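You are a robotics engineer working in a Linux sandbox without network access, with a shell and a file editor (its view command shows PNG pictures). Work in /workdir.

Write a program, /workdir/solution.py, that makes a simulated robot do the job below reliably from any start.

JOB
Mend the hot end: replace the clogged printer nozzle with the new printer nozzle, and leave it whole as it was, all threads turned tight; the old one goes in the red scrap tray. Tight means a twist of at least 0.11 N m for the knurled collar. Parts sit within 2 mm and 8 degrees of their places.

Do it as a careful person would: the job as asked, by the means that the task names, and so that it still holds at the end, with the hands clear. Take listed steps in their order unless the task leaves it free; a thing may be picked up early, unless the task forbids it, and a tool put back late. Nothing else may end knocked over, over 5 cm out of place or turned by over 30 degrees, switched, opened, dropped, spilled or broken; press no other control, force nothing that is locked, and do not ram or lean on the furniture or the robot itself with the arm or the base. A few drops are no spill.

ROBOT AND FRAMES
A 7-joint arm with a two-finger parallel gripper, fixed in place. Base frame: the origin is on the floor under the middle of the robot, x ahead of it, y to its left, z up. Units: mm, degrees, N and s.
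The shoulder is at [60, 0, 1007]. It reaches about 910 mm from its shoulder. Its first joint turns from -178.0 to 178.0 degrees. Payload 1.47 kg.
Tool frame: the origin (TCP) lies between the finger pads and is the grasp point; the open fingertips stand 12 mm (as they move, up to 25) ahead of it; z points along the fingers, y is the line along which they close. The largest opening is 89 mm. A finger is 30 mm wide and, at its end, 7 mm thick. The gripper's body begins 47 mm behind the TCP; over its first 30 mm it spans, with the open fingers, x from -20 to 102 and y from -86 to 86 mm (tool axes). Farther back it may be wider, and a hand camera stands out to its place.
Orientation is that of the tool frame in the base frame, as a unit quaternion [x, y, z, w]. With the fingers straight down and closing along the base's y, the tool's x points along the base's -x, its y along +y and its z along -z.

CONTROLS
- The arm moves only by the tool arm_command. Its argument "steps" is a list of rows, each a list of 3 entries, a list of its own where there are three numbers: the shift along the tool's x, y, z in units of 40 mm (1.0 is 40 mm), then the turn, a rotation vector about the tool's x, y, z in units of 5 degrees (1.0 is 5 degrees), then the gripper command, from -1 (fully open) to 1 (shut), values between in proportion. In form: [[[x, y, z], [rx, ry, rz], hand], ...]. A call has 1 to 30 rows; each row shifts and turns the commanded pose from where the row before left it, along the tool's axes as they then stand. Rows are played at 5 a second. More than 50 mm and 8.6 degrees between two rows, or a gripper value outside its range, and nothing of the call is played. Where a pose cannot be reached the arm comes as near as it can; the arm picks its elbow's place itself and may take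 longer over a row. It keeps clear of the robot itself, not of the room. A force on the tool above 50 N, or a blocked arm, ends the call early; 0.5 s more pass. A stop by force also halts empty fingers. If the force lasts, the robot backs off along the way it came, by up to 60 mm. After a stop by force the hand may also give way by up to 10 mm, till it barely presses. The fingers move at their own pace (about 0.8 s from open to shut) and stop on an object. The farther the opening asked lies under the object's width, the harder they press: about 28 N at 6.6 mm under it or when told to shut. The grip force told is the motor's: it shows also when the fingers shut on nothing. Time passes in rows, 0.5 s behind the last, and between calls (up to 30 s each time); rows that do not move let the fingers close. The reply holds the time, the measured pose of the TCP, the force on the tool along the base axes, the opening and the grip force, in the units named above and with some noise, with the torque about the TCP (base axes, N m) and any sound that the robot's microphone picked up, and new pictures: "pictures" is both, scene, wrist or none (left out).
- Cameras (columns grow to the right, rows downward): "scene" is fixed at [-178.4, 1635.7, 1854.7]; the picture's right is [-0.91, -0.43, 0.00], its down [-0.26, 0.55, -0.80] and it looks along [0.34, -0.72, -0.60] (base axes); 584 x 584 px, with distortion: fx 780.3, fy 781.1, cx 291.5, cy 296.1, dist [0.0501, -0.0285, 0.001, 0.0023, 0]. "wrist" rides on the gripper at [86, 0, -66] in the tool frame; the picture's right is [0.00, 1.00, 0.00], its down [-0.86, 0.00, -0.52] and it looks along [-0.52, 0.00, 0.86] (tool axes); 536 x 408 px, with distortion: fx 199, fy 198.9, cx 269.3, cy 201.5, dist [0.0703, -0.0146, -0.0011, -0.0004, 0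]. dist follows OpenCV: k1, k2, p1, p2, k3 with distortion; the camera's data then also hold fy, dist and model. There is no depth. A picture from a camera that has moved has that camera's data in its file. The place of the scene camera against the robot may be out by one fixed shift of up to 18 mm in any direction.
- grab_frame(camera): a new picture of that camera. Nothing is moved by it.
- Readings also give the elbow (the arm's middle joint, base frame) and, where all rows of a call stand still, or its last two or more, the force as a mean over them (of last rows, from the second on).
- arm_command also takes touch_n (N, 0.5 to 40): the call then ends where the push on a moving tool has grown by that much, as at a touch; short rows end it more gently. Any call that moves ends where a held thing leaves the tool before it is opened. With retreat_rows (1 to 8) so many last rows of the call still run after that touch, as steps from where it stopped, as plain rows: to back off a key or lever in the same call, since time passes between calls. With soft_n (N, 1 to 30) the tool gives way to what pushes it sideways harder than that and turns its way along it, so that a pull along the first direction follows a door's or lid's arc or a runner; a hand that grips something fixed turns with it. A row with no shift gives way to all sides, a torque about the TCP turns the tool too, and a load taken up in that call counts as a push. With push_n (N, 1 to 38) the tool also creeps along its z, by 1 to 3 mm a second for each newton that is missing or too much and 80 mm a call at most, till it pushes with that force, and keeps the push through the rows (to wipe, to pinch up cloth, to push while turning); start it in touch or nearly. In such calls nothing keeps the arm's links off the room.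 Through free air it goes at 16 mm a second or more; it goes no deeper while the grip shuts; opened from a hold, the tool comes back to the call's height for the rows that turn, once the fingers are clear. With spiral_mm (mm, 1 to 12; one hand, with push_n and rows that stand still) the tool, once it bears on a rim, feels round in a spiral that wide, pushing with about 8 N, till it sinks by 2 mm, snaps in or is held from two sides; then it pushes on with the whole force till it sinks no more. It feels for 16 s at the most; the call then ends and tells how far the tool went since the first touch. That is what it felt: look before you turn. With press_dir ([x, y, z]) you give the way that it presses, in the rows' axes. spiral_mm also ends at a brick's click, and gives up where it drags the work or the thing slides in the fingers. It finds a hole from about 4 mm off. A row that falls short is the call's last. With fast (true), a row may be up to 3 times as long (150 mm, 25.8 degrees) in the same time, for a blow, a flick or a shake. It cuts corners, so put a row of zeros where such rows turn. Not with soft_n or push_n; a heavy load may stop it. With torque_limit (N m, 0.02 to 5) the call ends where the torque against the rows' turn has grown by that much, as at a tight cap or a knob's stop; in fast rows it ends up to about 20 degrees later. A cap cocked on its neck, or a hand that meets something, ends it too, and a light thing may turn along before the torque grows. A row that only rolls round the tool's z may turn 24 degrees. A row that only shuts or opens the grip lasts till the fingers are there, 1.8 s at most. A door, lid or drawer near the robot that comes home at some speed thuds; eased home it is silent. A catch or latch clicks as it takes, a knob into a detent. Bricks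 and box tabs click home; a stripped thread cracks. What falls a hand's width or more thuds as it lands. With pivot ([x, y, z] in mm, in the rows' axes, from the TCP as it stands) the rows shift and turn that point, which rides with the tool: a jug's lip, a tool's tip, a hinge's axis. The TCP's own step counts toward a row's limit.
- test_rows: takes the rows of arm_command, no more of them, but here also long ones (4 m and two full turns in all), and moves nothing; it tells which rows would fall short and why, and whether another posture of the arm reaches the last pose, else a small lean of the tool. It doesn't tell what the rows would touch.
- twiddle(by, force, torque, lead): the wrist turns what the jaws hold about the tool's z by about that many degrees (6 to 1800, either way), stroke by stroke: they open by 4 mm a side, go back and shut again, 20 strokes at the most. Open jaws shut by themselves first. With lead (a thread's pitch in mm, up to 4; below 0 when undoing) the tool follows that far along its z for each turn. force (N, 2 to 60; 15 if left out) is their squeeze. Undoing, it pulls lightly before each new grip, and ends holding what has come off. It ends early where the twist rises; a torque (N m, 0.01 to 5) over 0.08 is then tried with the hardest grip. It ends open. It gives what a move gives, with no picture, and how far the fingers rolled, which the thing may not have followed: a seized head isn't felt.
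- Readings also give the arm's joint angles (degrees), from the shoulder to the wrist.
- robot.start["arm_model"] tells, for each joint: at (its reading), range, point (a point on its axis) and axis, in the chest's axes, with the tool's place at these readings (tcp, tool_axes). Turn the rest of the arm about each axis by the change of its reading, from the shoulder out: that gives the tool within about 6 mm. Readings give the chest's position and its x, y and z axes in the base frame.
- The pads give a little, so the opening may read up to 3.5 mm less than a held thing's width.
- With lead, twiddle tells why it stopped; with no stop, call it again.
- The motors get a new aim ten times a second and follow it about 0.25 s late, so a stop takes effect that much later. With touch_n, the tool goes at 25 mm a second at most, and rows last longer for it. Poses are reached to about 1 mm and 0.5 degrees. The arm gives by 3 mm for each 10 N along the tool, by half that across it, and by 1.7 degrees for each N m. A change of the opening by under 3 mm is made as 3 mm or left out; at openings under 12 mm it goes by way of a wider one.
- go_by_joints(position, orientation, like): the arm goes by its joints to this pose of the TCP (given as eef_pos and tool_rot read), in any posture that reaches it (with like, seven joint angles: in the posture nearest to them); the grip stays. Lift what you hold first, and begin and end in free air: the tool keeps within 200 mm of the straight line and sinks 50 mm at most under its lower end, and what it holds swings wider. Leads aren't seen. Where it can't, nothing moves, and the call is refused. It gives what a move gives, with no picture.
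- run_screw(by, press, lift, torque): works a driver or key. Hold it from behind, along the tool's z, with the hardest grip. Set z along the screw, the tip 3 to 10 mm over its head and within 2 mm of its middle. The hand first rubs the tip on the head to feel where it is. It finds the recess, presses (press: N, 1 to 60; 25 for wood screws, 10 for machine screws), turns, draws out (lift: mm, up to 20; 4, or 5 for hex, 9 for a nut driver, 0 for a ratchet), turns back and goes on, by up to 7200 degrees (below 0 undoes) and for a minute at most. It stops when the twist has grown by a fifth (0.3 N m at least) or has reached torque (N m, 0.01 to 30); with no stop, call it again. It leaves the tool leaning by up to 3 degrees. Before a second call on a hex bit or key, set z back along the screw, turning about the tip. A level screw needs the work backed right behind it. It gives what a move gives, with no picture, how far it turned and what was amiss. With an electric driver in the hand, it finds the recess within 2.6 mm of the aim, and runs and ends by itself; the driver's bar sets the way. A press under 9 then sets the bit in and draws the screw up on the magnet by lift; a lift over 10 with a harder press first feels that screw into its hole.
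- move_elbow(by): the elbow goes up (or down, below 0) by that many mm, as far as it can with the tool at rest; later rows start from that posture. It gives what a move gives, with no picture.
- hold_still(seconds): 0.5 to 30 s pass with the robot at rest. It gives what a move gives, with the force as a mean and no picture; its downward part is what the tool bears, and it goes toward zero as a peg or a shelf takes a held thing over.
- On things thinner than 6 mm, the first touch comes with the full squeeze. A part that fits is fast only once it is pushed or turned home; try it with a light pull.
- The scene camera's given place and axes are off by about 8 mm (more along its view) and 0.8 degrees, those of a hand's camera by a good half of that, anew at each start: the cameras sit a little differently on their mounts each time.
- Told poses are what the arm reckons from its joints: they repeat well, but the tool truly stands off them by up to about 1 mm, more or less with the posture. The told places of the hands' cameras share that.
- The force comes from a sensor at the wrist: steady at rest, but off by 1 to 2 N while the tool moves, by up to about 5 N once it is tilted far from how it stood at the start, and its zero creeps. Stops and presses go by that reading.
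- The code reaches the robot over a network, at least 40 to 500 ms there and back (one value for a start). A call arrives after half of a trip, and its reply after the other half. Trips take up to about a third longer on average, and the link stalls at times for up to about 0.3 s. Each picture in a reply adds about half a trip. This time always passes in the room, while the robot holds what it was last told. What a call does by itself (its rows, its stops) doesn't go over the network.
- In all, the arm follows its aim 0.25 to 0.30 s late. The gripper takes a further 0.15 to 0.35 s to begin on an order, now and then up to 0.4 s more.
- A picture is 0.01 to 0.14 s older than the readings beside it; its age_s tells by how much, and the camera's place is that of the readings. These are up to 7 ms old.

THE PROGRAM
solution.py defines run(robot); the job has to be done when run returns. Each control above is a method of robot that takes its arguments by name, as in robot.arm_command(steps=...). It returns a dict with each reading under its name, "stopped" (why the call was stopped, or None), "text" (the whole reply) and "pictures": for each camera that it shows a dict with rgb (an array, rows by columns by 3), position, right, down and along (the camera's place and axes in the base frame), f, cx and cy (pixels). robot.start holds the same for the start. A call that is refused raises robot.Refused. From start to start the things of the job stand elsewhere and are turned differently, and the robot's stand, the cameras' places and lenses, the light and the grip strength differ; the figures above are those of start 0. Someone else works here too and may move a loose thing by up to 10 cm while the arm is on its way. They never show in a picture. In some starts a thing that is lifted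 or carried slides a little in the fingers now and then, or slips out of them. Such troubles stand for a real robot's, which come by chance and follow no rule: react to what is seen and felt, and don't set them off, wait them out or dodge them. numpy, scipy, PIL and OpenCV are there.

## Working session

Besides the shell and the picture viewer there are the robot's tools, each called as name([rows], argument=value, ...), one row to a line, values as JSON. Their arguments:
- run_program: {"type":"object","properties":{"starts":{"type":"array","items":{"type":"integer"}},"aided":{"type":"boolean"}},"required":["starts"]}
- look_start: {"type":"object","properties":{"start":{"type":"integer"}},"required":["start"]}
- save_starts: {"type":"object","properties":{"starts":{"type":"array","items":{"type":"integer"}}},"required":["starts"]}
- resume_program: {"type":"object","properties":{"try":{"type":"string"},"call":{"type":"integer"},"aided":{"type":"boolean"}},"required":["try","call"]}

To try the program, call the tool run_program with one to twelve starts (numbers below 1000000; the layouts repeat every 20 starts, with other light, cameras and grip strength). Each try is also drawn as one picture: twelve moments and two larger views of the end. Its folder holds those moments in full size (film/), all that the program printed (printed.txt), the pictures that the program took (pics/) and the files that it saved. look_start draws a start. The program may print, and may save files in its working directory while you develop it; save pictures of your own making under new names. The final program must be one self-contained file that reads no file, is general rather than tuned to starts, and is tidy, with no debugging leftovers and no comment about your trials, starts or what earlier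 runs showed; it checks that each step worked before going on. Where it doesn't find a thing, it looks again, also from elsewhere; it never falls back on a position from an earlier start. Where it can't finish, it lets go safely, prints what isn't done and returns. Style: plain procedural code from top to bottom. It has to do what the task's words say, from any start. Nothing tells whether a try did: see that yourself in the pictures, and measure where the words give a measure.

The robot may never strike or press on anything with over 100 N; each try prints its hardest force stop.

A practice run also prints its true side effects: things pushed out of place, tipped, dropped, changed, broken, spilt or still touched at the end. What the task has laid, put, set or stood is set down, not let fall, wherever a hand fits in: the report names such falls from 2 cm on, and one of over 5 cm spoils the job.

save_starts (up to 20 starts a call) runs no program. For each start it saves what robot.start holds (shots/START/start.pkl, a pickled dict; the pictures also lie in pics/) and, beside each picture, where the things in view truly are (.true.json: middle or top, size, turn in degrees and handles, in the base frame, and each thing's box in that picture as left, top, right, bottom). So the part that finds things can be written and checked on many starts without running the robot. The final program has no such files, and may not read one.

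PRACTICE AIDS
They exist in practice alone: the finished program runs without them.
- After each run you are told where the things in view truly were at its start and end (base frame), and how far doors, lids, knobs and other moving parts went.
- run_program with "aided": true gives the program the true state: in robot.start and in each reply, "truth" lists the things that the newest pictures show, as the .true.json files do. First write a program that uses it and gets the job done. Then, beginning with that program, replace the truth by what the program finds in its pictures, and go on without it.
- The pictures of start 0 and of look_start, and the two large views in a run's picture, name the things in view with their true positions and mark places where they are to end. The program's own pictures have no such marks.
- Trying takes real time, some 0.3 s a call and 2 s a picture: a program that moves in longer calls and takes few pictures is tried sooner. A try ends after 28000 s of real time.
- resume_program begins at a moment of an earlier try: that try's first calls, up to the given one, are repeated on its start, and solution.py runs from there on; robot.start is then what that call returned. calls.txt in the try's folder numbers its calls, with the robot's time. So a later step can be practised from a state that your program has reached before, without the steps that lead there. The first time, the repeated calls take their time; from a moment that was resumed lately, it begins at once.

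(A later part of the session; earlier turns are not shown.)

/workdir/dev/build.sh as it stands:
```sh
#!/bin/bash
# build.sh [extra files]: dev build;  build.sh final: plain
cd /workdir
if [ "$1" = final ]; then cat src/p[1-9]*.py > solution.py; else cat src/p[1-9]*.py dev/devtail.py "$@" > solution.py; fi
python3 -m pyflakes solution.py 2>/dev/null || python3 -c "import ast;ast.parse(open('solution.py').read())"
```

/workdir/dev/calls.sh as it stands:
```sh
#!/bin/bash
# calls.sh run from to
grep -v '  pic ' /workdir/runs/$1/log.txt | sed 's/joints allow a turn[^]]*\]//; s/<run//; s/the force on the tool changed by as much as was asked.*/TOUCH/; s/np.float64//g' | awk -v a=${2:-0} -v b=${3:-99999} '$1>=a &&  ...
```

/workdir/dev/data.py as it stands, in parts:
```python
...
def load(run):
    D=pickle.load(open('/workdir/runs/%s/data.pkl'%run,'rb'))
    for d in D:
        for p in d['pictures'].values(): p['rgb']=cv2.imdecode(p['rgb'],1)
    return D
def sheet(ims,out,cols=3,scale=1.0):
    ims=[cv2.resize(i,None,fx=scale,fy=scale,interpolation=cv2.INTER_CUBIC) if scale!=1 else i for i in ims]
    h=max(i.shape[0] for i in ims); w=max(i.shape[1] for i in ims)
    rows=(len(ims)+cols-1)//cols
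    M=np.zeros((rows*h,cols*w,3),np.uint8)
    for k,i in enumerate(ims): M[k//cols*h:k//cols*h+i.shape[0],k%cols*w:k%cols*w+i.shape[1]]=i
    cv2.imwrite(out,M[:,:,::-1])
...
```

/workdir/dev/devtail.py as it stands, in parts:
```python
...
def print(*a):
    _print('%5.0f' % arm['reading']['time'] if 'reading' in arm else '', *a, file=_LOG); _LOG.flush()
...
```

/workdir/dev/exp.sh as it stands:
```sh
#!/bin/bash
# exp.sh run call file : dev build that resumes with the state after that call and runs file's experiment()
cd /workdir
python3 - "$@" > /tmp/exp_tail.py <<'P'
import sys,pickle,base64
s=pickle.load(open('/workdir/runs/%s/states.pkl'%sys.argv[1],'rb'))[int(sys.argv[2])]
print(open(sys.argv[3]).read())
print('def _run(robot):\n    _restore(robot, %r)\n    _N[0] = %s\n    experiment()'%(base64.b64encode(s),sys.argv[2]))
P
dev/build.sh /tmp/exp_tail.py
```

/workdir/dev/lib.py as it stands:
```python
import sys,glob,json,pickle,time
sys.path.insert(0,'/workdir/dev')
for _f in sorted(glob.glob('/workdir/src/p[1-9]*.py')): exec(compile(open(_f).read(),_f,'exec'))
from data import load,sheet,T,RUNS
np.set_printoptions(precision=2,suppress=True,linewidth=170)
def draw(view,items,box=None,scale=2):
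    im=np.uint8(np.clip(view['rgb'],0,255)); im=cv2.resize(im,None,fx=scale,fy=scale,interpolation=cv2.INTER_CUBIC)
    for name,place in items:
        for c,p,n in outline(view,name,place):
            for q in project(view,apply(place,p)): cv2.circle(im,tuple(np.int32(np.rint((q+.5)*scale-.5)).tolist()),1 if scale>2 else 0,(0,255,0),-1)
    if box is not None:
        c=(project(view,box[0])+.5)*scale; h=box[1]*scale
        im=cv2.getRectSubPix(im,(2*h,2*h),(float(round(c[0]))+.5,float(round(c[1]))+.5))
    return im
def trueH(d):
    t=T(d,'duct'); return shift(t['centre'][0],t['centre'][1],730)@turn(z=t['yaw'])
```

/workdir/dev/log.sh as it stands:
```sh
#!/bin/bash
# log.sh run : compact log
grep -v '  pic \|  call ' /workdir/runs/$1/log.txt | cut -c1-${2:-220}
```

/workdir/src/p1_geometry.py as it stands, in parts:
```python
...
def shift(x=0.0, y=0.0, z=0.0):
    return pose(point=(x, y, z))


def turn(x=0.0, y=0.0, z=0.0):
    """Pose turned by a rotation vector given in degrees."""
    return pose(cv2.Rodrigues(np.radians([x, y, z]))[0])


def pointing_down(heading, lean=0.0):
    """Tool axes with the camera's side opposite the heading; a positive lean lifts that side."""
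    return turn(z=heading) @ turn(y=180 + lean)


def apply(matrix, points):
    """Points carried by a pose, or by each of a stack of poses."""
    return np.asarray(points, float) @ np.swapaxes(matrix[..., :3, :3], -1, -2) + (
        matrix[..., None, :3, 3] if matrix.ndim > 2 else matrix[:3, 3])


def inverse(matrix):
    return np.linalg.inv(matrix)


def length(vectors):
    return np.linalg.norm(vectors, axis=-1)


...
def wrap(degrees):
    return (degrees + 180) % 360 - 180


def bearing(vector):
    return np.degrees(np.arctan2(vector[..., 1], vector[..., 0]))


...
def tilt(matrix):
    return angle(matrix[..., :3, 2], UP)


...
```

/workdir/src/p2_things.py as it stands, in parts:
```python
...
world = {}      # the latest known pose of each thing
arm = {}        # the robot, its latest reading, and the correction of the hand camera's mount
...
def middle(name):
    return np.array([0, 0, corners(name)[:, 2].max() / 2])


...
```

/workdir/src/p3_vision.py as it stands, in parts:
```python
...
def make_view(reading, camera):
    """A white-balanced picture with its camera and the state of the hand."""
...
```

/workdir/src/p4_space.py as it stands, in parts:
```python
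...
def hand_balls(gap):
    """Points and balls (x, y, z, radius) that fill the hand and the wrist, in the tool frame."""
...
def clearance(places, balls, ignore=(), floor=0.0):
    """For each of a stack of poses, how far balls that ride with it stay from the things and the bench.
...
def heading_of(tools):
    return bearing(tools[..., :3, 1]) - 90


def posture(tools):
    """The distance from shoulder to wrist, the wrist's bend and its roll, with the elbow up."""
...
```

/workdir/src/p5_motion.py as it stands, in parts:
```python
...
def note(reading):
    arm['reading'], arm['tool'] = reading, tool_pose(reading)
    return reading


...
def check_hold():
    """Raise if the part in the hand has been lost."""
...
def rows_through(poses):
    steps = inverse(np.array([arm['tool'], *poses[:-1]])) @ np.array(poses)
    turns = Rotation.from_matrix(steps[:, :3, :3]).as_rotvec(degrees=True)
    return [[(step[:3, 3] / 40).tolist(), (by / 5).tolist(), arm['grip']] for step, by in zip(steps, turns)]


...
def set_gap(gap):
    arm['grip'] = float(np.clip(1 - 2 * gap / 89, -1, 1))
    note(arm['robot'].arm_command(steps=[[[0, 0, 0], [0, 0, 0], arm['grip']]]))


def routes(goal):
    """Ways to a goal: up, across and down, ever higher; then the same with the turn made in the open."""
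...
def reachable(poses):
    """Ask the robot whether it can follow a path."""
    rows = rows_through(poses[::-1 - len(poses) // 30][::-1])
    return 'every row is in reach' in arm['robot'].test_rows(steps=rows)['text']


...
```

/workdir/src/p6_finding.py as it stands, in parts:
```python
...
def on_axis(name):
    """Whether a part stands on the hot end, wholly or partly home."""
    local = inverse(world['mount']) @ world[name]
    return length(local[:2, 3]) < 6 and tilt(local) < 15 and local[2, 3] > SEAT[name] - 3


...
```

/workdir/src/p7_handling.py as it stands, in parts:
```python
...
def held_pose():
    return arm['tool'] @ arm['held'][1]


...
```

```bash
cd /workdir; for r in 3 6 10; do dev/log.sh 015_start$r 170; echo; done
```

```text
   64 inspect new nozzle [0.88 0.9  0.9  0.3  0.26 0.23 0.18] [0, 0, 0, 81, 81, 81, 99]
   64 take duct 0.8 tilt 0 lean 0.0 [-0.   0.  42.9] 70
   84 in hand duct 0.95 1.7 [-0.9 -0.1  0.8] [-0.1 -0.8  0.2]
   88 set down duct 0.4
   91 refit duct 0.96 [ 0.6  0.  -0.2]
   91 take sock 0.0 tilt 0 lean 0.0 [-0.  -0.  36.3] 58
  110 in hand sock 0.98 0.9 [-0.6 -0.   0.2] [-0.1 -0.6 -0. ]
  113 set down sock -0.6
  116 refit sock 0.98 [ 1.3  0.2 -0.2]
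  189 twiddle [460.8, 299.6, 820.3] : -860.0 strokes: 6
  221 twiddle [459.5, 298.9, 826.0] : -360.0 strokes: 3 stopped: it has come off its thread and is still held
  230 in hand collar 0.97 1.5 [-1.  -0.  -0.3] [-0.3 -1.8 -1.4]
  234 set down collar -1.3
  237 refit collar 0.94 [ 0.1  0.8 -0.2]
  237 take old nozzle 1.28 tilt 0 lean 15.0 [-0.  -5.4 59.7] 34
  254 in hand old nozzle 0.78 1.3 [ 0.8 -0.1 -0.4] [ 0.1 -1.  -1.3]
  254 refit tray 0.81 [-0.2  0.9  0. ]
  257 set down old nozzle 0.3
  266 refit old nozzle 0.78 [0.7 0.4 0. ]
  266 take new nozzle 0.13 tilt 0 lean 0.0 [-0.  -0.  60.4] 34
  271 refit new nozzle 0.82 [-0.4  0.   0. ]
  275 refit new nozzle 0.82 [ 0.  -0.5  0.1]
  281 in hand new nozzle 0.67 1.3 [-0.2  0.2  0.7] [-0.3 -1.8 -0.5]
  286 early new nozzle 10.4 [ 0.2  0.1 10.4]
  289 insert new nozzle -0.9 [-0.  -0.7 -0.9]
  295 on axis new nozzle [0.76 0.76 0.14 0.11 0.12 0.12 0.05 0.07 0.09 0.1  0.07 0.05] [-0.4 -0.  -0.5]
  295 take collar 0.6 tilt 0 lean 0.0 [-0.  -0.  28.3] 50
  301 refit collar 0.95 [ 0.2 -0.4 -0.1]
  304 refit collar 0.93 [ 0.1  0.3 -0.2]
  311 in hand collar 0.96 1.8 [-1.1 -0.1  0.9] [-0.3 -0.6 -1.2]
  317 insert collar 1.3 [ 0.1 -0.3  4.3]
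  323 on axis collar [0.8  0.8  0.28 0.32 0.18 0.08 0.08] [-0.   0.1  2.3]
  404 twiddle [461.1, 299.0, 819.9] : 1081.0 strokes: 8 stopped: the twist at the wrist rose to the torque asked for
  413 on axis collar [0.84 0.84 0.29 0.28 0.07 0.09 0.05] [-0.2 -0.  -0.4]
  413 take sock 0.0 tilt 0 lean 0.0 [-0.  -0.  36.3] 58
  418 refit sock 0.98 [ 0.  -0.3 -0.1]
  422 refit sock 0.94 [-0.1  0.  -0.2]
  428 in hand sock 0.52 1.4 [-0.4  0.   1.1] [0.1 0.6 0.7]
  434 early sock 24.8 [ 0.1  0.3 24.8]
  439 insert sock -0.1 [-0.3  0.3 -0.1]
  445 on axis sock [0.84 0.83 0.28 0.15 0.17 0.27 0.27 0.26 0.04 0.03] [-0.2  0.  -1.1]
  445 take duct 0.8 tilt 0 lean 0.0 [-0.   0.  42.9] 70
  451 refit duct 0.97 [ 0.1 -0.1 -0.1]
  454 refit duct 0.98 [ 0.2 -0.4 -0. ]
  462 in hand duct 0.97 0.8 [-0.5  0.   0.3] [-0.2 -0.3 -0. ]
  469 early duct 6.7 [ 0.2 -0.2  7.7]
  472 insert duct -0.3 [-0.1 -0.6  0.7]
  478 on axis duct [0.98 0.98 0.98 0.34 0.16 0.13 0.1  0.1  0.07] [ 0.  -0.2  0.8]
  497 press True [-2.6 -1.7 22.6] [-0.2  0.2 -1.8]
  504 on axis duct [0.98 0.98 0.98 0.35 0.15 0.13 0.11 0.1  0.09] [-0.1 -0.3 -0.3]
  510 refit old nozzle 0.85 [-0.2  0.3  0. ]
  510 The hot end is mended.

   67 inspect new nozzle [0.95 0.95 0.95 0.2  0.19 0.19 0.23] [0, 0, 0, 101, 80, 102, 80]
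   67 take duct 0.8 tilt 0 lean 0.0 [-0.   0.  42.9] 70
   90 in hand duct 0.97 1.9 [-0.9 -0.   0.2] [-0.1 -1.5  0. ]
   94 set down duct -0.2
   97 refit duct 0.98 [ 0.5 -0.  -0.2]
   97 take sock 0.0 tilt 0 lean 0.0 [-0.  -0.  36.3] 58
  115 in hand sock 0.99 0.5 [-0.1 -0.1 -0.3] [ 0.2 -0.1 -0.4]
  119 set down sock -0.9
  123 refit sock 0.99 [-0.3  0.1 -0.1]
  196 twiddle [409.4, 350.3, 821.2] : -840.0 strokes: 6
  228 twiddle [409.8, 350.1, 827.2] : -390.0 strokes: 3 stopped: it has come off its thread and is still held
  239 in hand collar 0.67 1.4 [ 0.2 -0.1  1. ] [ 0.   1.4 -0.3]
  242 set down collar 0.3
  246 refit collar 0.73 [-0.   1.1 -0. ]
  246 take old nozzle 3.91 tilt 0 lean 30.0 [-0.  -1.8 62.6] 34
  265 in hand old nozzle 0.53 1.4 [ 0.4  0.  -0.8] [-0.  -1.1  1.1]
  265 refit tray 0.74 [ 0.2  1.2 -0.5]
  269 set down old nozzle -0.6
  278 refit old nozzle 0.89 [0.  0.6 0. ]
  278 take new nozzle 0.0 tilt 0 lean 0.0 [-0.  -0.  60.4] 34
  285 refit new nozzle 0.96 [-0.2  0.  -0. ]
  289 refit new nozzle 0.97 [-0.1 -0.1 -0. ]
  296 in hand new nozzle 0.73 0.9 [ 0.3 -0.1 -0.4] [ 0.  -1.1  0. ]
  306 insert new nozzle -0.2 [ 0.3  0.3 -0.2]
  313 on axis new nozzle [0.75 0.76 0.25 0.05 0.11 0.08 0.11 0.07 0.15 0.12 0.11 0.08] [0.1 0.  0.3]
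  313 take collar 0.51 tilt 0 lean 0.0 [-0.  -0.  28.3] 50
  320 refit collar 0.67 [-0.   0.1 -0. ]
  324 refit collar 0.67 [-0.1  0.1 -0.1]
  331 Trying to screw the collar tight: the collar slipped out of the fingers.
  350 inspect collar [0.9  0.9  0.9  0.67 0.67 0.48 0.48] [1, 1, 1, 178, 178, 93, 93]
  350 take collar 1.38 tilt 1 lean 1.0 [-0.  -0.  28.3] 50
  358 refit collar 0.67 [ 0.2 -0.   0. ]
  361 refit collar 0.69 [-0.2  0.   0. ]
  369 in hand collar 0.82 1.6 [-0.8 -0.1  0.8] [-0.1 -1.7  0. ]
  375 insert collar -0.6 [ 0.1 -0.1  2.4]
  381 on axis collar [0.74 0.74 0.48 0.32 0.32 0.13 0.13] [-0.3  0.1  2.7]
  460 twiddle [409.7, 350.6, 819.4] : 1051.0 strokes: 8 stopped: the twist at the wrist rose to the torque asked for
  469 on axis collar [0.73 0.72 0.31 0.28 0.23 0.11 0.11] [-0.1  0.   0.5]
  469 take sock 0.0 tilt 0 lean 0.0 [-0.  -0.  36.3] 58
  476 refit sock 0.99 [ 0.1 -0.1 -0.1]
  479 refit sock 0.99 [ 0.2 -0.  -0.1]
  487 in hand sock 0.61 1.4 [-0.8  0.   0.9] [ 0.   0.3 -0.5]
  495 insert sock -0.5 [ 0.2 -0.1 -0.5]
  502 on axis sock [0.89 0.88 0.36 0.22 0.2  0.21 0.2  0.2  0.07 0.03] [-0.  -0.   0.1]
  502 take duct 0.8 tilt 0 lean 0.0 [-0.   0.  42.9] 70
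  508 refit duct 0.04 [-4.6 -4.5  0. ]
  508 Trying to press on the duct: the duct is not where it was.
  528 inspect duct [0.94 0.94 0.93 0.94 0.94 0.27 0.29] [58, 58, 58, 58, 58, 5, 7]
  528 take duct 4.98 tilt 58 lean 28.0 [ 0.   8.2 31.7] 89
  541 refit duct 0.98 [-0.4  0.5  0. ]
  545 refit duct 0.9 [ 0.1 -0.1 -0.3]
  553 in hand duct 0.98 1.3 [-0.2 -0.  -0. ] [-0.  -2.5 -0.4]
  559 insert duct -0.2 [-0.4 -0.3  0.8]
  569 on axis duct [0.98 0.98 0.98 0.71 0.23 0.13 0.1  0.08 0.06] [-0.3 -0.4  1.4]
  589 press True [-1.8 -1.2 19.9] [-0.8 -0.1 -1.6]
  597 on axis duct [0.97 0.97 0.97 0.27 0.14 0.14 0.1  0.08 0.06] [-0.  -0.3 -0.2]
  603 refit old nozzle 0.92 [-0.1  0.7  0. ]
  603 The hot end is mended.

   66 inspect new nozzle [0.96 0.97 0.97 0.23 0.21 0.19 0.18] [0, 0, 0, 101, 80, 103, 78]
   66 take duct 0.8 tilt 0 lean 0.0 [-0.   0.  42.9] 70
   90 in hand duct 0.95 0.5 [-0.1 -0.1  0.2] [ 0.7 -0.1  0. ]
   94 set down duct 0.1
   98 refit duct 0.98 [-0.1  0.2 -0.2]
   98 take sock 0.0 tilt 0 lean 0.0 [-0.  -0.  36.3] 58
  116 in hand sock 0.95 0.5 [-0.2 -0.  -0.2] [ 0.4 -0.5  0.3]
  120 set down sock -0.3
  124 refit sock 0.98 [-0.2 -0.2 -0.1]
  200 twiddle [290.3, 431.4, 821.0] : -840.0 strokes: 6
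  233 twiddle [289.6, 430.9, 827.1] : -360.0 strokes: 3 stopped: it has come off its thread and is still held
  242 in hand collar 0.92 1.3 [-0.4 -0.1  0.9] [ 0.  -1.3 -0.6]
  246 set down collar 0.8
  250 refit collar 0.95 [-0.   1.2 -0. ]
  250 take old nozzle 0.02 tilt 0 lean 0.0 [-0.  -0.  60.4] 34
  270 in hand old nozzle 0.95 1.6 [ 1.  0. -1.] [ 0.1 -0.4  0.2]
  270 refit tray 0.84 [-0.3  1.6  0.2]
  275 set down old nozzle 0.1
  284 refit old nozzle 0.86 [0.3 0.  0. ]
  284 take new nozzle 0.01 tilt 0 lean 0.0 [-0.  -0.  60.4] 34
  292 refit new nozzle 0.98 [ 0.2 -0.4  0. ]
  295 refit new nozzle 0.96 [ 0.1 -0.2  0.1]
  302 in hand new nozzle 0.6 0.9 [ 0.4 -0.1  0.1] [ 0.2 -1.2  0.4]
  310 insert new nozzle -0.2 [ 0.1 -0.1 -0.2]
  317 on axis new nozzle [0.73 0.73 0.3  0.05 0.09 0.1  0.1  0.06 0.11 0.16 0.16 0.19] [-0.1 -0.   0.1]
  317 take collar 0.52 tilt 0 lean 0.0 [-0.  -0.  28.3] 50
  324 refit collar 0.95 [ 0.1 -0.2 -0. ]
  328 refit collar 0.9 [ 0.3 -0.4  0.1]
  336 in hand collar 0.94 0.4 [-0.1 -0.   0. ] [ 0.  -0.8 -0.8]
  344 insert collar -0.0 [ 0.1 -0.4  3. ]
  351 on axis collar [0.77 0.77 0.27 0.36 0.34 0.09 0.11] [-0.1 -0.2  2.6]
  431 twiddle [290.1, 431.2, 818.0] : 1085.0 strokes: 8 stopped: the twist at the wrist rose to the torque asked for
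  441 on axis collar [0.81 0.81 0.34 0.3  0.23 0.12 0.07] [ 0.1 -0.1 -0.5]
  441 take sock 0.0 tilt 0 lean 0.0 [-0.  -0.  36.3] 58
  448 refit sock 0.98 [ 0.   0.2 -0. ]
  451 refit sock 0.97 [ 0.2 -0.2  0.1]
  458 in hand sock 0.59 1.4 [-1.   0.2  0.8] [ 0.1 -0.1 -0.5]
  463 early sock 24.3 [ 0.3  0.4 24.3]
  472 insert sock -0.4 [ 0.  -1.1 -0.4]
  479 on axis sock [0.85 0.85 0.35 0.21 0.19 0.28 0.27 0.11 0.14 0.13] [-0.2 -0.4  0.3]
  479 take duct 0.8 tilt 0 lean 0.0 [-0.   0.  42.9] 70
  486 refit duct 0.97 [ 0.4 -0.1 -0. ]
  489 refit duct 0.97 [0.1 0.  0. ]
  497 in hand duct 0.9 0.3 [-0.1  0.1 -0. ] [-0.   0.3 -0.1]
  506 insert duct 0.1 [-0.1  0.1  1.1]
  512 on axis duct [0.96 0.96 0.97 0.27 0.16 0.12 0.1  0.1  0.1 ] [0.1 0.  1. ]
  534 press True [-1.7 -3.6 25.2] [-0.2  0.2 -1.1]
  542 on axis duct [0.97 0.97 0.97 0.27 0.14 0.13 0.11 0.11 0.11] [-0.  -0.3  0. ]
  550 refit old nozzle 0.89 [-0.4  0.1  0. ]
  550 The hot end is mended.
```

```bash
cd /workdir; grep 'twist_collar<screw' runs/015_start10/log.txt | cut -c1-200 | tail -2
cat > /tmp/e.py <<'E'
def experiment():
    R=arm['robot']
    set_gap(0)
    for sign in (1,1,1,1,1,1,1,1,-1,-1,-1,-1,-1,-1,-1,-1,-1,-1,-1,-1,-1,-1,-1,-1,-1,-1,-1,-1):
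        r=note(R.arm_command(steps=[[[0,0,0],[0,0,sign*0.2],1]]+[[[0,0,0],[0,0,0],1]]*2))
        print('T', sign, r['wrist_torque'], round(float(heading_of(arm['tool'])),2), r['grasp_force'], [t['yaw'] for t in r['truth'] if 'collar' in t['name']])
E
N=$(grep 'call [0-9]* twist_collar<screw' runs/015_start10/log.txt | tail -1 | awk '{print $3}'); echo $N; dev/exp.sh 015_start10 $N /tmp/e.py
```

```text
  354   call 136 set_gap<reach_round<twist_collar<screw_on 1  [ -0.4  -0.2 113.2] F [-0.03, -0.41, 0.31] gap 42.0 0.0 
  358   call 138 twist_collar<screw_on<carry_out<run 0 {'by': 1440, 'lead': 1.0, 'force': 20, 'torque': 0.18} [ 0.  -0.2 87.8] F [0.01, -0.27, 0.39] gap 42.0 0.1 fingers rolled: 1085.0 strokes: 8 stop
138
```

resume_program(try="015_start10", call=138, aided=true)

```text
start 10: the program ran to its end; ended at 472 s after 29 calls; force stops 0; side effects: he collar is still touched; picture: runs/016_start10/film.png
truly, at the start (base frame, mm): new printer nozzle middle [200.0, 512.0, 756.0], turned -167.0 degrees; blue silicone sock middle [290.0, 431.0, 791.0], turned -45.0 degrees; orange cooling duct middle [290.0, 431.0, 798.0], turned -45.0 degrees; clogged printer nozzle middle [290.0, 431.0, 793.0], turned -45.0 degrees; red scrap tray top [449.0, 215.0, 734.0], turned -36.0 degrees; red scrap tray middle [449.0, 215.0, 741.0], turned -36.0 degrees; control unit leaflet middle [577.0, 457.0, 863.0], turned 135.0 degrees; skate bearing middle [687.0, 48.0, 750.0], turned -101.0 degrees; yellow axle pin middle [625.0, -45.0, 745.0], turned -45.0 degrees; bearing stand middle [735.0, 0.0, 741.0], turned -45.0 degrees; yellow axle pin middle [658.0, -77.0, 745.0], turned -45.0 degrees; turntable leaflet middle [879.0, 151.0,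 863.0], turned -45.0 degrees
truly, at the end (base frame, mm): new printer nozzle middle [290.0, 431.0, 793.0], turned -167.0 degrees; blue silicone sock middle [163.0, 389.0, 744.0], turned -45.0 degrees; knurled collar middle [290.0, 431.0, 796.0], turned -30.0 degrees; orange cooling duct middle [382.0, 340.0, 748.0], turned -45.0 degrees; clogged printer nozzle middle [450.0, 214.0, 760.0], turned -40.0 degrees; nozzle stand middle [113.0, 622.0, 748.0], turned -45.0 degrees; red scrap tray middle [449.0, 215.0, 741.0], turned -36.0 degrees; control unit leaflet middle [577.0, 457.0, 863.0], turned 135.0 degrees; hot end leaflet middle [256.0, 734.0, 850.0], turned -44.0 degrees; power supply middle [594.0, 735.0, 758.0], turned 135.0 degrees; stepper driver middle [702.0, 583.0, 749.0], turned 135.0 degrees
```

```bash
cd /workdir; dev/log.sh 016_start10
```

```text
  435 T 1 [0.06, 0.0, 0.2] -175.76 27.7 []
  436 T 1 [0.04, -0.01, 0.19] -176.79 27.1 []
  438 T 1 [0.07, 0.01, 0.19] -177.94 27.3 []
  439 T 1 [0.03, -0.03, 0.2] -178.85 27.9 []
  440 T 1 [0.08, -0.02, 0.19] -179.88 28.2 []
  442 T 1 [0.05, -0.03, 0.19] -180.92 27.4 []
  443 T 1 [0.06, -0.02, 0.28] -181.72 28.0 []
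  444 T 1 [0.05, -0.01, 0.27] -182.75 28.0 []
  446 T -1 [0.07, 0.02, -0.15] -182.63 28.3 []
  447 T -1 [0.08, 0.03, -0.18] -181.6 27.1 []
  448 T -1 [0.05, 0.0, -0.19] -180.46 28.2 []
  450 T -1 [0.04, -0.01, -0.17] -179.66 28.1 []
  451 T -1 [0.05, 0.0, -0.19] -178.4 27.4 []
  452 T -1 [0.08, 0.0, -0.18] -177.48 27.5 []
  454 T -1 [0.05, 0.02, -0.19] -176.45 27.9 []
  455 T -1 [0.09, 0.01, -0.18] -175.53 28.5 []
  457 T -1 [0.06, 0.03, -0.17] -174.38 27.6 []
  458 T -1 [0.07, 0.02, -0.16] -173.58 28.0 []
  459 T -1 [0.06, 0.03, -0.15] -172.32 27.6 []
  461 T -1 [0.06, -0.01, -0.14] -171.62 27.9 []
  462 T -1 [0.07, -0.01, -0.14] -170.48 27.9 []
  464 T -1 [0.07, 0.01, -0.14] -169.56 27.6 []
  465 T -1 [0.05, -0.02, -0.12] -168.18 27.7 []
  466 T -1 [0.07, 0.0, -0.13] -167.48 28.2 []
  468 T -1 [0.06, -0.02, -0.11] -166.33 27.7 []
  469 T -1 [0.07, -0.02, -0.11] -165.52 28.4 []
  470 T -1 [0.06, 0.0, -0.1] -164.37 28.3 []
  472 T -1 [0.06, 0.0, -0.09] -163.45 27.9 []
```

```bash
cd /workdir; cat > dev/drops.py <<'E'


# ---- practice only: let go of carried parts on purpose
import random as _random
_drive = drive; _note_grip = note_grip; _D = {'left': None, 'count': {}, 'rng': None}
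def note_grip(name, way):
    _note_grip(name, way)
    if _D['rng'] is None: _D['rng'] = _random.Random(int(arm['robot'].start['pictures']['wrist']['rgb'].sum()) + _SALT)
    key = (name, on_axis(name)); _D['count'][key] = _D['count'].get(key, 0) + 1
    _D['left'] = _D['rng'].uniform(*_RANGE) if _D['count'][key] == 1 and name in _WHICH and _D['rng'].random() < _SHARE else None
def drive(poses, **options):
    if arm['held'] and _D['left'] is not None:
        pts = np.array([arm['tool'][:3, 3]] + [p[:3, 3] for p in poses]); s = np.cumsum(length(np.diff(pts, axis=0)))
        if s[-1] > _D['left'] and not options:
            k = int(np.searchsorted(s, _D['left'])); _D['left'] = None
            rows = rows_through(poses[:k + 3] + [poses[:k + 3][-1]] * 6)
            for row in rows[max(k - 1, 0):-1]: row[2] = float(np.clip(1 - 2 * (arm['held'][2] + 5) / 89, -1, 1))
            for first in range(0, len(rows), 30): note(arm['robot'].arm_command(steps=rows[first:first + 30]))
            set_gap((1 - arm['grip']) * 89 / 2)
            print('DROP', arm['held'][0], np.round(apply(inverse(world['mount']), held_pose()[:3, 3])))
            arm['heard'] = ''; check_hold(); return None
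        _D['left'] = max(_D['left'] - s[-1], 0)
    return _drive(poses, **options)
_locate = locate
def locate(name):
    try: _locate(name)
    finally:
        key = {'old nozzle': 'clogged', 'new nozzle': 'new printer'}.get(name, name)
        ts = [t for d in _DATA[-12:] for t in d.get('truth', []) if key in t['name'] and 'centre' in t][-1:]
        loc = lambda p: np.round(apply(inverse(world['mount']), p))
        print('LOCATED', name, (loc(apply(world[name], middle(name))), round(tilt(world[name]))) if name in world else None, 'true', [(loc(t['centre']), t['tilt']) for t in ts])
E
cat > dev/dbuild.sh <<'E'
#!/bin/bash
# dbuild.sh salt share "names" lo hi
cd /workdir
echo "_SALT = $1; _SHARE = ${2:-1}; _WHICH = '${3:-duct sock collar old nozzle new nozzle}'; _RANGE = (${4:-10}, ${5:-280})" > /tmp/salt.py
dev/build.sh dev/drops.py /tmp/salt.py
E
chmod +x dev/dbuild.sh; dev/dbuild.sh 1
cat > dev/brief.sh <<'E'
#!/bin/bash
for r in "$@"; do echo "== $r"; grep 'DROP\|LOCATED\|Trying\|Not done\|mended\|Error\|TEST\|may not\|take .*tilt [1-9][0-9]' /workdir/runs/$r/log.txt | sed 's/array//g; s/np.float64//g; s/Trying to //' | grep -v 'slipped out' | cut -c1-150; done
E
chmod +x dev/brief.sh
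```

```text
(no output)
```

run_program(starts=[0,1,2,4], aided=true)

```text
start 0: the program ran to its end; ended at 641 s after 235 calls; force stops 0; side effects: none; picture: runs/017_start0/film.png
truly, at the start (base frame, mm): new printer nozzle middle [347.0, 767.0, 756.0], turned -55.0 degrees; blue silicone sock middle [460.0, 400.0, 791.0], turned -90.0 degrees; orange cooling duct middle [460.0, 400.0, 798.0], turned -90.0 degrees; clogged printer nozzle middle [460.0, 400.0, 793.0], turned -90.0 degrees; red scrap tray top [407.0, 117.0, 734.0], turned -99.0 degrees; red scrap tray middle [407.0, 117.0, 741.0], turned -99.0 degrees
truly, at the end (base frame, mm): new printer nozzle middle [347.0, 767.0, 756.0], turned -55.0 degrees; blue silicone sock middle [340.0, 398.0, 744.0], turned -90.0 degrees; knurled collar middle [410.0, 503.0, 744.0], turned -50.0 degrees; red scrap tray top [407.0, 117.0, 734.0], turned -99.0 degrees; nozzle stand middle [470.0, 660.0, 748.0], turned -90.0 degrees; hot end leaflet middle [630.0, 634.0, 850.0], turned -92.0 degrees; printer mainboard middle [860.0, 650.0, 747.0], turned 90.0 degrees

start 1: the program ran to its end; ended at 354 s after 185 calls; force stops 0; side effects: none; picture: runs/017_start1/film.png
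truly, at the start (base frame, mm): new printer nozzle middle [123.0, 607.0, 756.0], turned -60.0 degrees; blue silicone sock middle [290.0, 573.0, 791.0], turned -45.0 degrees; orange cooling duct middle [290.0, 573.0, 798.0], turned -45.0 degrees; clogged printer nozzle middle [290.0, 573.0, 793.0], turned -45.0 degrees; red scrap tray top [414.0, 300.0, 734.0], turned -41.0 degrees; nozzle stand middle [113.0, 764.0, 748.0], turned -45.0 degrees; red scrap tray middle [414.0, 300.0, 741.0], turned -41.0 degrees
truly, at the end (base frame, mm): new printer nozzle middle [123.0, 607.0, 756.0], turned -60.0 degrees; blue silicone sock middle [290.0, 573.0, 791.0], turned -45.0 degrees; orange cooling duct middle [498.0, 572.0, 749.0], turned -48.0 degrees; clogged printer nozzle middle [290.0, 573.0, 793.0], turned -45.0 degrees; red scrap tray top [414.0, 300.0, 734.0], turned -41.0 degrees; red scrap tray middle [414.0, 300.0, 741.0], turned -41.0 degrees; yellow axle pin middle [625.0, 97.0, 745.0], turned -45.0 degrees; skate bearing middle [687.0, 190.0, 750.0], turned -101.0 degrees; yellow axle pin middle [658.0, 64.0, 745.0], turned -45.0 degrees; skate bearing middle [720.0, 157.0, 750.0], turned -101.0 degrees; control unit leaflet middle [577.0, 598.0, 863.0], turned 135.0 degrees; pin board middle [658.0, 64.0, 736.0], turned -45.0 degrees; bearing stand middle [735.0, 141.0, 741.0], turned -45.0 degrees; skate bearing middle [752.0, 124.0, 750.0], turned -102.0 degrees; yellow axle pin middle [690.0, 31.0, 745.0], turned -45.0 degrees

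start 2: the program ran to its end; ended at 64 s after 36 calls; force stops 0; side effects: none; picture: runs/017_start2/film.png
truly, at the start (base frame, mm): new printer nozzle middle [36.0, 774.0, 756.0], turned -121.0 degrees; blue silicone sock middle [43.0, 679.0, 791.0], turned -45.0 degrees; orange cooling duct middle [43.0, 679.0, 798.0], turned -45.0 degrees; clogged printer nozzle middle [43.0, 679.0, 793.0], turned -45.0 degrees; red scrap tray top [214.0, 480.0, 734.0], turned -43.0 degrees; red scrap tray middle [214.0, 480.0, 741.0], turned -43.0 degrees; control unit leaflet middle [330.0, 704.0, 863.0], turned 135.0 degrees; skate bearing middle [440.0, 295.0, 750.0], turned -101.0 degrees; yellow axle pin middle [378.0, 203.0, 745.0], turned -45.0 degrees; skate bearing middle [472.0, 263.0, 750.0], turned -101.0 degrees
truly, at the end (base frame, mm): new printer nozzle middle [36.0, 774.0, 756.0], turned -121.0 degrees; blue silicone sock middle [43.0, 679.0, 791.0], turned -45.0 degrees; orange cooling duct middle [43.0, 679.0, 798.0], turned -45.0 degrees; clogged printer nozzle middle [43.0, 679.0, 793.0], turned -45.0 degrees; red scrap tray top [214.0, 480.0, 734.0], turned -43.0 degrees; nozzle stand middle [-134.0, 870.0, 748.0], turned -45.0 degrees; red scrap tray middle [214.0, 480.0, 741.0], turned -43.0 degrees

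start 4: the program ran to its end; ended at 1502 s after 635 calls; force stops 0; side effects: none; picture: runs/017_start4/film.png
truly, at the start (base frame, mm): new printer nozzle middle [488.0, 504.0, 756.0], turned 48.0 degrees; blue silicone sock middle [560.0, 350.0, 791.0], turned -90.0 degrees; orange cooling duct middle [560.0, 350.0, 798.0], turned -90.0 degrees; clogged printer nozzle middle [560.0, 350.0, 793.0], turned -90.0 degrees; red scrap tray top [571.0, 141.0, 734.0], turned -112.0 degrees; skate bearing middle [570.0, -202.0, 750.0], turned -146.0 degrees; yellow axle pin middle [461.0, -224.0, 745.0], turned -90.0 degrees; skate bearing middle [570.0, -248.0, 750.0], turned -146.0 degrees; yellow axle pin middle [461.0, -270.0, 745.0], turned -90.0 degrees; bearing stand middle [570.0, -270.0, 741.0], turned -90.0 degrees; skate bearing middle [570.0, -294.0, 750.0], turned -147.0 degrees; pin board middle [460.0, -270.0, 736.0], turned -90.0 degrees; red scrap tray middle [571.0, 141.0, 741.0], turned -112.0 degrees; turntable leaflet middle [779.0, -265.0, 863.0], turned -90.0 degrees; yellow axle pin middle [461.0, -316.0, 745.0], turned -90.0 degrees; skate bearing middle [570.0, -338.0, 751.0], turned -90.0 degrees
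truly, at the end (base frame, mm): blue silicone sock middle [550.0, 348.0, 809.0], turned -65.0 degrees; orange cooling duct middle [432.0, 267.0, 746.0], turned -95.0 degrees; clogged printer nozzle middle [571.0, 140.0, 760.0], turned -98.0 degrees; red scrap tray top [571.0, 141.0, 734.0], turned -112.0 degrees; red scrap tray middle [571.0, 141.0, 741.0], turned -112.0 degrees; yellow axle pin middle [461.0, -224.0, 745.0], turned -90.0 degrees; skate bearing middle [570.0, -202.0, 750.0], turned -146.0 degrees; yellow axle pin middle [461.0, -270.0, 745.0], turned -90.0 degrees; skate bearing middle [570.0, -248.0, 750.0], turned -146.0 degrees; control unit leaflet middle [781.0, 165.0, 863.0], turned 90.0 degrees; pin board middle [460.0, -270.0, 736.0], turned -90.0 degrees; bearing stand middle [570.0, -270.0, 741.0], turned -90.0 degrees; skate bearing middle [570.0, -294.0, 750.0], turned -147.0 degrees; yellow axle pin middle [461.0, -316.0, 745.0], turned -90.0 degrees
```

```bash
cd /workdir; dev/brief.sh 017_start{0,1,2,4}
```

```text
== 017_start0
   74 LOCATED new nozzle (([-367., -113.,   27.]), 0) true [(([-366., -112.,   26.]), 0)]
  104 DROP duct [129.   3.  19.]
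  128 LOCATED duct (([156.,  10.,  15.]), 59) true [(([157.,   9.,  16.]), 59)]
  161 DROP sock [   1. -121.   55.]
  185 LOCATED sock (([   2., -120.,   14.]), 0) true [(([   3., -119.,   14.]), 0)]
  307 DROP collar [-107.  -72.  115.]
  332 LOCATED collar (([-103.,  -50.,   14.]), 90) true [(([-102.,  -49.,   14.]), 90)]
  360 DROP old nozzle [ 71. -14.  93.]
  546 LOCATED old nozzle (([-318.,   86.,    7.]), 96) true [(([ 1.,  1., 63.]), 0)]
  546 put the clogged nozzle in the tray: the old nozzle can not be taken as it lies.
  579 LOCATED old nozzle (([-401.,  112.,    9.]), 100) true [(([ 1.,  1., 63.]), 0)]
  579 put the clogged nozzle in the tray: the camera can not get there.
  602 LOCATED old nozzle (([-356.,  103.,    7.]), 80) true [(([ 1.,  1., 63.]), 0)]
  602 put the clogged nozzle in the tray: the camera can not get there.
  625 LOCATED old nozzle (([-356.,  104.,    7.]), 80) true [(([ 1.,  1., 63.]), 0)]
  625 put the clogged nozzle in the tray: the camera can not get there.
  637 LOCATED old nozzle (([-320.,   87.,    7.]), 80) true [(([ 1.,  1., 63.]), 0)]
  637 put the clogged nozzle in the tray: the camera can not get there.
  637 Not done: put the clogged nozzle in the tray; put in the new nozzle; screw the collar tight; put on the sock; press on the duct; see that the cl
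== 017_start1
   58 LOCATED new nozzle (([-142.,  -94.,   26.]), 0) true [(([-143.,  -94.,   26.]), 0)]
   83 DROP duct [130.   1.  65.]
  136 LOCATED duct None true [(([147., 146.,  19.]), 59)]
  136 take off the duct: the duct is not to be seen.
  188 LOCATED duct None true [(([147., 146.,  19.]), 59)]
  188 take off the duct: the duct is not to be seen.
  241 LOCATED duct None true [(([147., 146.,  19.]), 59)]
  241 take off the duct: the duct is not to be seen.
  296 LOCATED duct None true [(([147., 146.,  19.]), 59)]
  296 take off the duct: the duct is not to be seen.
  352 LOCATED duct None true [(([147., 146.,  19.]), 59)]
  352 take off the duct: the duct is not to be seen.
  352 Not done: take off the duct; take off the sock; unscrew the collar; put the clogged nozzle in the tray; put in the new nozzle; screw the collar 
== 017_start2
   10 find the hot end: there is no free way for the hand.
   20 find the hot end: there is no free way for the hand.
   30 find the hot end: there is no free way for the hand.
   40 find the hot end: there is no free way for the hand.
   50 find the hot end: there is no free way for the hand.
   60 find the hot end: there is no free way for the hand.
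   60 Not done: find the hot end; find the tray and the new nozzle; take off the duct; take off the sock; unscrew the collar; put the clogged nozzle i
== 017_start4
   70 LOCATED new nozzle (([-154.,  -73.,   26.]), 0) true [(([-154.,  -72.,   26.]), 0)]
   96 DROP duct [   0. -121.   16.]
  117 LOCATED duct (([  84., -127.,   15.]), 59) true [(([  83., -128.,   16.]), 59)]
  133 DROP sock [-0. -1. 78.]
  142 LOCATED sock (([ 0., -0., 61.]), 0) true [(([-0., -0., 61.]), 0)]
  284 DROP collar [-60. -69. 115.]
  553 LOCATED collar (([-38., -95.,  13.]), 93) true [(([ -37., -100.,    6.]), 0)]
  580 LOCATED sock (([ -27., -157.,   14.]), 0) true [(([ -27., -156.,   14.]), 0)]
  604 DROP old nozzle [-0. -1. 94.]
  613 LOCATED old nozzle (([-0., -0., 61.]), 0) true [(([-0., -0., 63.]), 0)]
  676 DROP new nozzle [-66. -31.  73.]
  694 LOCATED new nozzle (([-69., -42.,  10.]), 76) true [(([-70., -41.,  10.]), 74)]
  705 take new nozzle 2.62 tilt 76 lean 6.0 [ 0.  22.4 52.5] 34
  765 LOCATED new nozzle (([-133., -111.,    9.]), 98) true [(([-132., -111.,    8.]), 97)]
  765 take new nozzle 11.33 tilt 98 lean 60.0 [ -0.  -22.5  52.4] 34
  818 LOCATED new nozzle (([-134., -110.,    8.]), 97) true [(([-134., -110.,    9.]), 98)]
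  828 take new nozzle 11.33 tilt 97 lean 60.0 [ -0.  -22.5  52.4] 34
  882 take collar 3.21 tilt 93 lean 15.0 [ 0.  24.8  6.5] 50
  921 screw the collar tight: the collar is not where it was.
  945 LOCATED collar (([ -37., -100.,    5.]), 0) true [(([ -37., -100.,    6.]), 0)]
  996 LOCATED collar (([-42., -69.,   6.]), 0) true [(([-42., -69.,   6.]), 0)]
 1150 DROP sock [  0.   0. 104.]
 1211 LOCATED sock None true [(([  2., -10.,  79.]), 37)]
 1211 put on the sock: the sock is not to be seen.
 1282 LOCATED sock None true [(([  2., -10.,  79.]), 37)]
 1282 put on the sock: the sock is not to be seen.
 1354 LOCATED sock None true [(([  2., -10.,  79.]), 37)]
 1354 put on the sock: the sock is not to be seen.
 1426 LOCATED sock None true [(([  2., -10.,  79.]), 37)]
 1426 put on the sock: the sock is not to be seen.
 1499 LOCATED sock None true [(([  2., -10.,  79.]), 37)]
 1499 put on the sock: the sock is not to be seen.
 1499 Not done: put on the sock; press on the duct; see that the clogged nozzle is still in the tray.
```

```bash
cd /workdir; dev/calls.sh 017_start2 0 12 200 | head; cd dev; cat > u3.py <<'E'
from lib import *
import pickle
S=pickle.load(open('../runs/017_start2/states.pkl','rb')); w,a=pickle.loads(S[0]); world.update(w); arm.update(a)
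st=pickle.load(open('../shots/2/start.pkl','rb')); note(st)
print(w['mount'], arm['tool'], arm['shoulder'], st['joint angles'])
place=w['mount']
goal=place @ shift(0, -90, 320) @ turn(z=arm['heading'] - bearing(place[:3, 0])) @ pointing_down(0)
print(goal, posture(goal[None]))
balls=hand_balls(89)
for rise,across,desc in routes(goal):
    p=np.array(across); print(len(rise),len(across),clearance(p,balls,(),45).min(),posture(p)[0].max())
E
python3 u3.py; sed -i "s/    return 'every row is in reach' in arm\['robot'\].test_rows(steps=rows)\['text'\]/    text = arm['robot'].test_rows(steps=rows)['text']\n    if 'every row is in reach' not in text: print('TEST', text)\n    return 'every row is in reach' in text/" ../src/p5_motion.py
cat > u4.py <<'E'
from lib import *
import sys
D=load(sys.argv[1]); ims=[]
for i in map(int,sys.argv[2].split(',')):
    d=D[i]; arm['mount']=d['mount']; world.clear(); world.update(d['world'])
    v=make_view(d,'wrist'); im=draw(v,[(k,p) for k,p in world.items() if k in sys.argv[3:]],scale=1)
    cv2.putText(im,'%d %s'%(i,d['tag']),(3,400),0,.5,(255,0,0),1); ims.append(im)
sheet(ims,'m.png',3)
E
grep -A8 'DROP old' ../runs/017_start0/log.txt | grep pic | head -3; grep -A30 'DROP sock \[  0' ../runs/017_start4/log.txt | grep pic | head -3;  grep -A22 'DROP collar' ../runs/017_start4/log.txt | grep -v call
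```

```text
    0   call 1 set_gap<find_hot_end<carry_out 1  [ 227.6  428.8 1076.7] F [0.0, 0.07, 0.02] gap 88.8 0.1 
    1   call 3 drive<drive<travel<find_hot_end 21  [ -0.2 -90.3 320.2] F [0.33, 0.08, -0.36] gap 88.8 0.1 
    9   call 4 snap<snap<find_hot_end<carry_out 1  [ -0.2 -90.3 320.3] F [0.16, 0.01, -0.14] gap 88.8 0.0 
   10 Trying to find the hot end: there is no free way for the hand.
   10   call 5 set_gap<free_hand<carry_out 1  [  -4.6 -100.3  317.5] F [0.13, 0.04, -0.14] gap 88.8 0.0 
   11   call 6 drive<drive<free_hand<carry_out 3  [  -4.7 -100.4  317.5] F [0.09, 0.02, -0.17] gap 88.8 0.1 
  370   pic 21 look_at<lookouts
 1158   pic 110 seen_on_axis<locate
 1162   pic 111 look_at<lookouts
 1167   pic 112 look_at<lookouts
  284 DROP collar [-60. -69. 115.]
  284 Trying to unscrew the collar: the collar slipped out of the fingers.
  294   pic 17 look_at<lookouts
  299   pic 18 look_at<inspect
  306   pic 19 look_at<inspect
  306 inspect collar [0.   0.   0.   0.   0.   0.53 0.54] [85, 0, 0, 179, 179, 93, 93]
  315   pic 20 look_at<inspect
  321   pic 21 look_at<inspect
  321 inspect collar [0.   0.   0.   0.   0.   0.   0.   0.36 0.37 0.36 0.32 0.34 0.33] [177, 87, 86, 91, 89, 93, 87, 90, 91, 90, 93, 88, 88]Traceback (most recent call last):
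  File "/workdir/dev/u3.py", line 5, in <module>
    print(w['mount'], arm['tool'], arm['shoulder'], st['joint angles'])
          ~^^^^^^^^^
KeyError: 'mount'
```

```bash
cd /workdir/dev; cat > u3.py <<'E'
from lib import *
import pickle
S=pickle.load(open('../runs/017_start2/states.pkl','rb')); w,a=pickle.loads(S[4]); world.update(w); arm.update(a)
D=load('017_start2'); note(D[0]); st=D[0]
print(w['mount'], arm['tool'], arm['shoulder'], st['joint angles'])
place=w['mount']
goal=shift(*apply(place, (0, -30, 200))) @ pointing_down(arm['heading'])
print(posture(goal[None]), posture(arm['tool'][None]))
balls=hand_balls(89)
for rise,across,desc in list(routes(goal))[:4]:
    p=np.array(across); print(len(rise),len(across),clearance(p,balls,(),45).min(),posture(p)[0].max())
E
python3 u3.py; python3 u4.py 017_start0 21,22,23 'old nozzle'; cp m.png a.png; python3 u4.py 017_start4 17,18,19,110,111,112 collar; python3 -c "
import cv2,numpy as np; cv2.imwrite('m.png',np.vstack([cv2.imread('a.png'),cv2.imread('m.png')]))"
```

```text
[[  0.71   0.71   0.    41.28]
 [ -0.71   0.71   0.   674.44]
 [  0.     0.     1.   731.43]
 [  0.     0.     0.     1.  ]] [[  -0.72    0.7    -0.    -33.1 ]
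 [   0.7     0.72    0.    606.9 ]
 [   0.     -0.     -1.   1048.9 ]
 [   0.      0.      0.      1.  ]] [  60.     0.  1007.1] [90.1, 30.5, 13.6, 62.7, -6.8, 87.5, -33.8]
(array([603.32]), array([71.83]), array([-42.35])) (array([610.35]), array([83.9]), array([-37.28]))
2 4 103.05204096977279 646.5674943331558
3 4 111.52598716928469 655.745015023565
2 8 103.05204096977279 646.5674943331558
3 8 111.52598716928469 655.745015023565
```

View /workdir/dev/m.png

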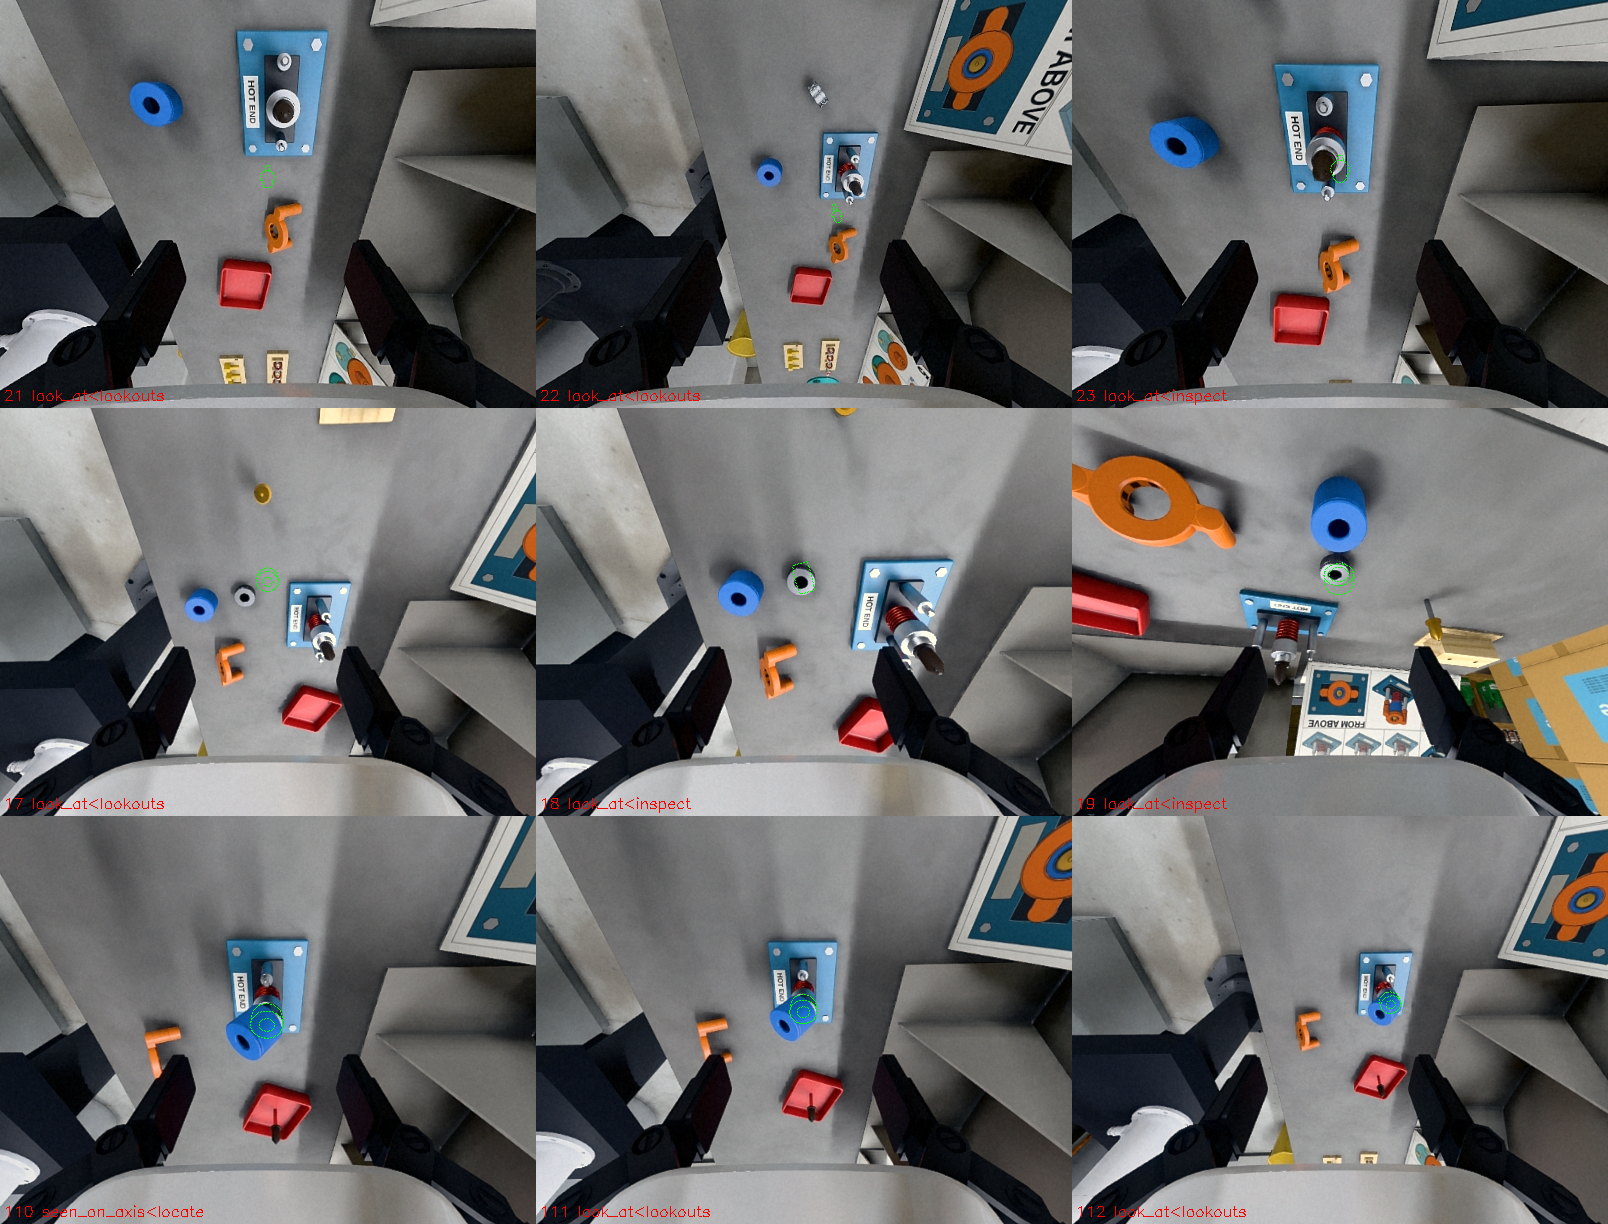

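```bash
cd /workdir/dev; cat > u5.py <<'E'
from lib import *
for s in range(20):
    ts=[t for f in glob.glob('../shots/%d/pics/*.true.json'%s) for t in json.load(open(f))] if isinstance(json.load(open(glob.glob('../shots/%d/pics/*.true.json'%s)[0])),list) else None
    d=[t for t in ts if 'duct' in t['name']][0]; H=shift(d['centre'][0],d['centre'][1],730)@turn(z=d['yaw'])
    out={}
    for t in ts:
        if 'leaflet' in t['name'] and 'turn' not in t['name']: out[t['name'][:7]]=(np.round(apply(inverse(H),t['centre'])).tolist(),t['size'],round(wrap(t['yaw']-d['yaw'])))
    if s<8: print(s,out)
E
python3 u5.py; python3 u4.py 017_start1 10,11,12 duct
```

```text
Traceback (most recent call last):
  File "/workdir/dev/u5.py", line 4, in <module>
    d=[t for t in ts if 'duct' in t['name']][0]; H=shift(d['centre'][0],d['centre'][1],730)@turn(z=d['yaw'])
                  ^^
TypeError: 'NoneType' object is not iterable
```

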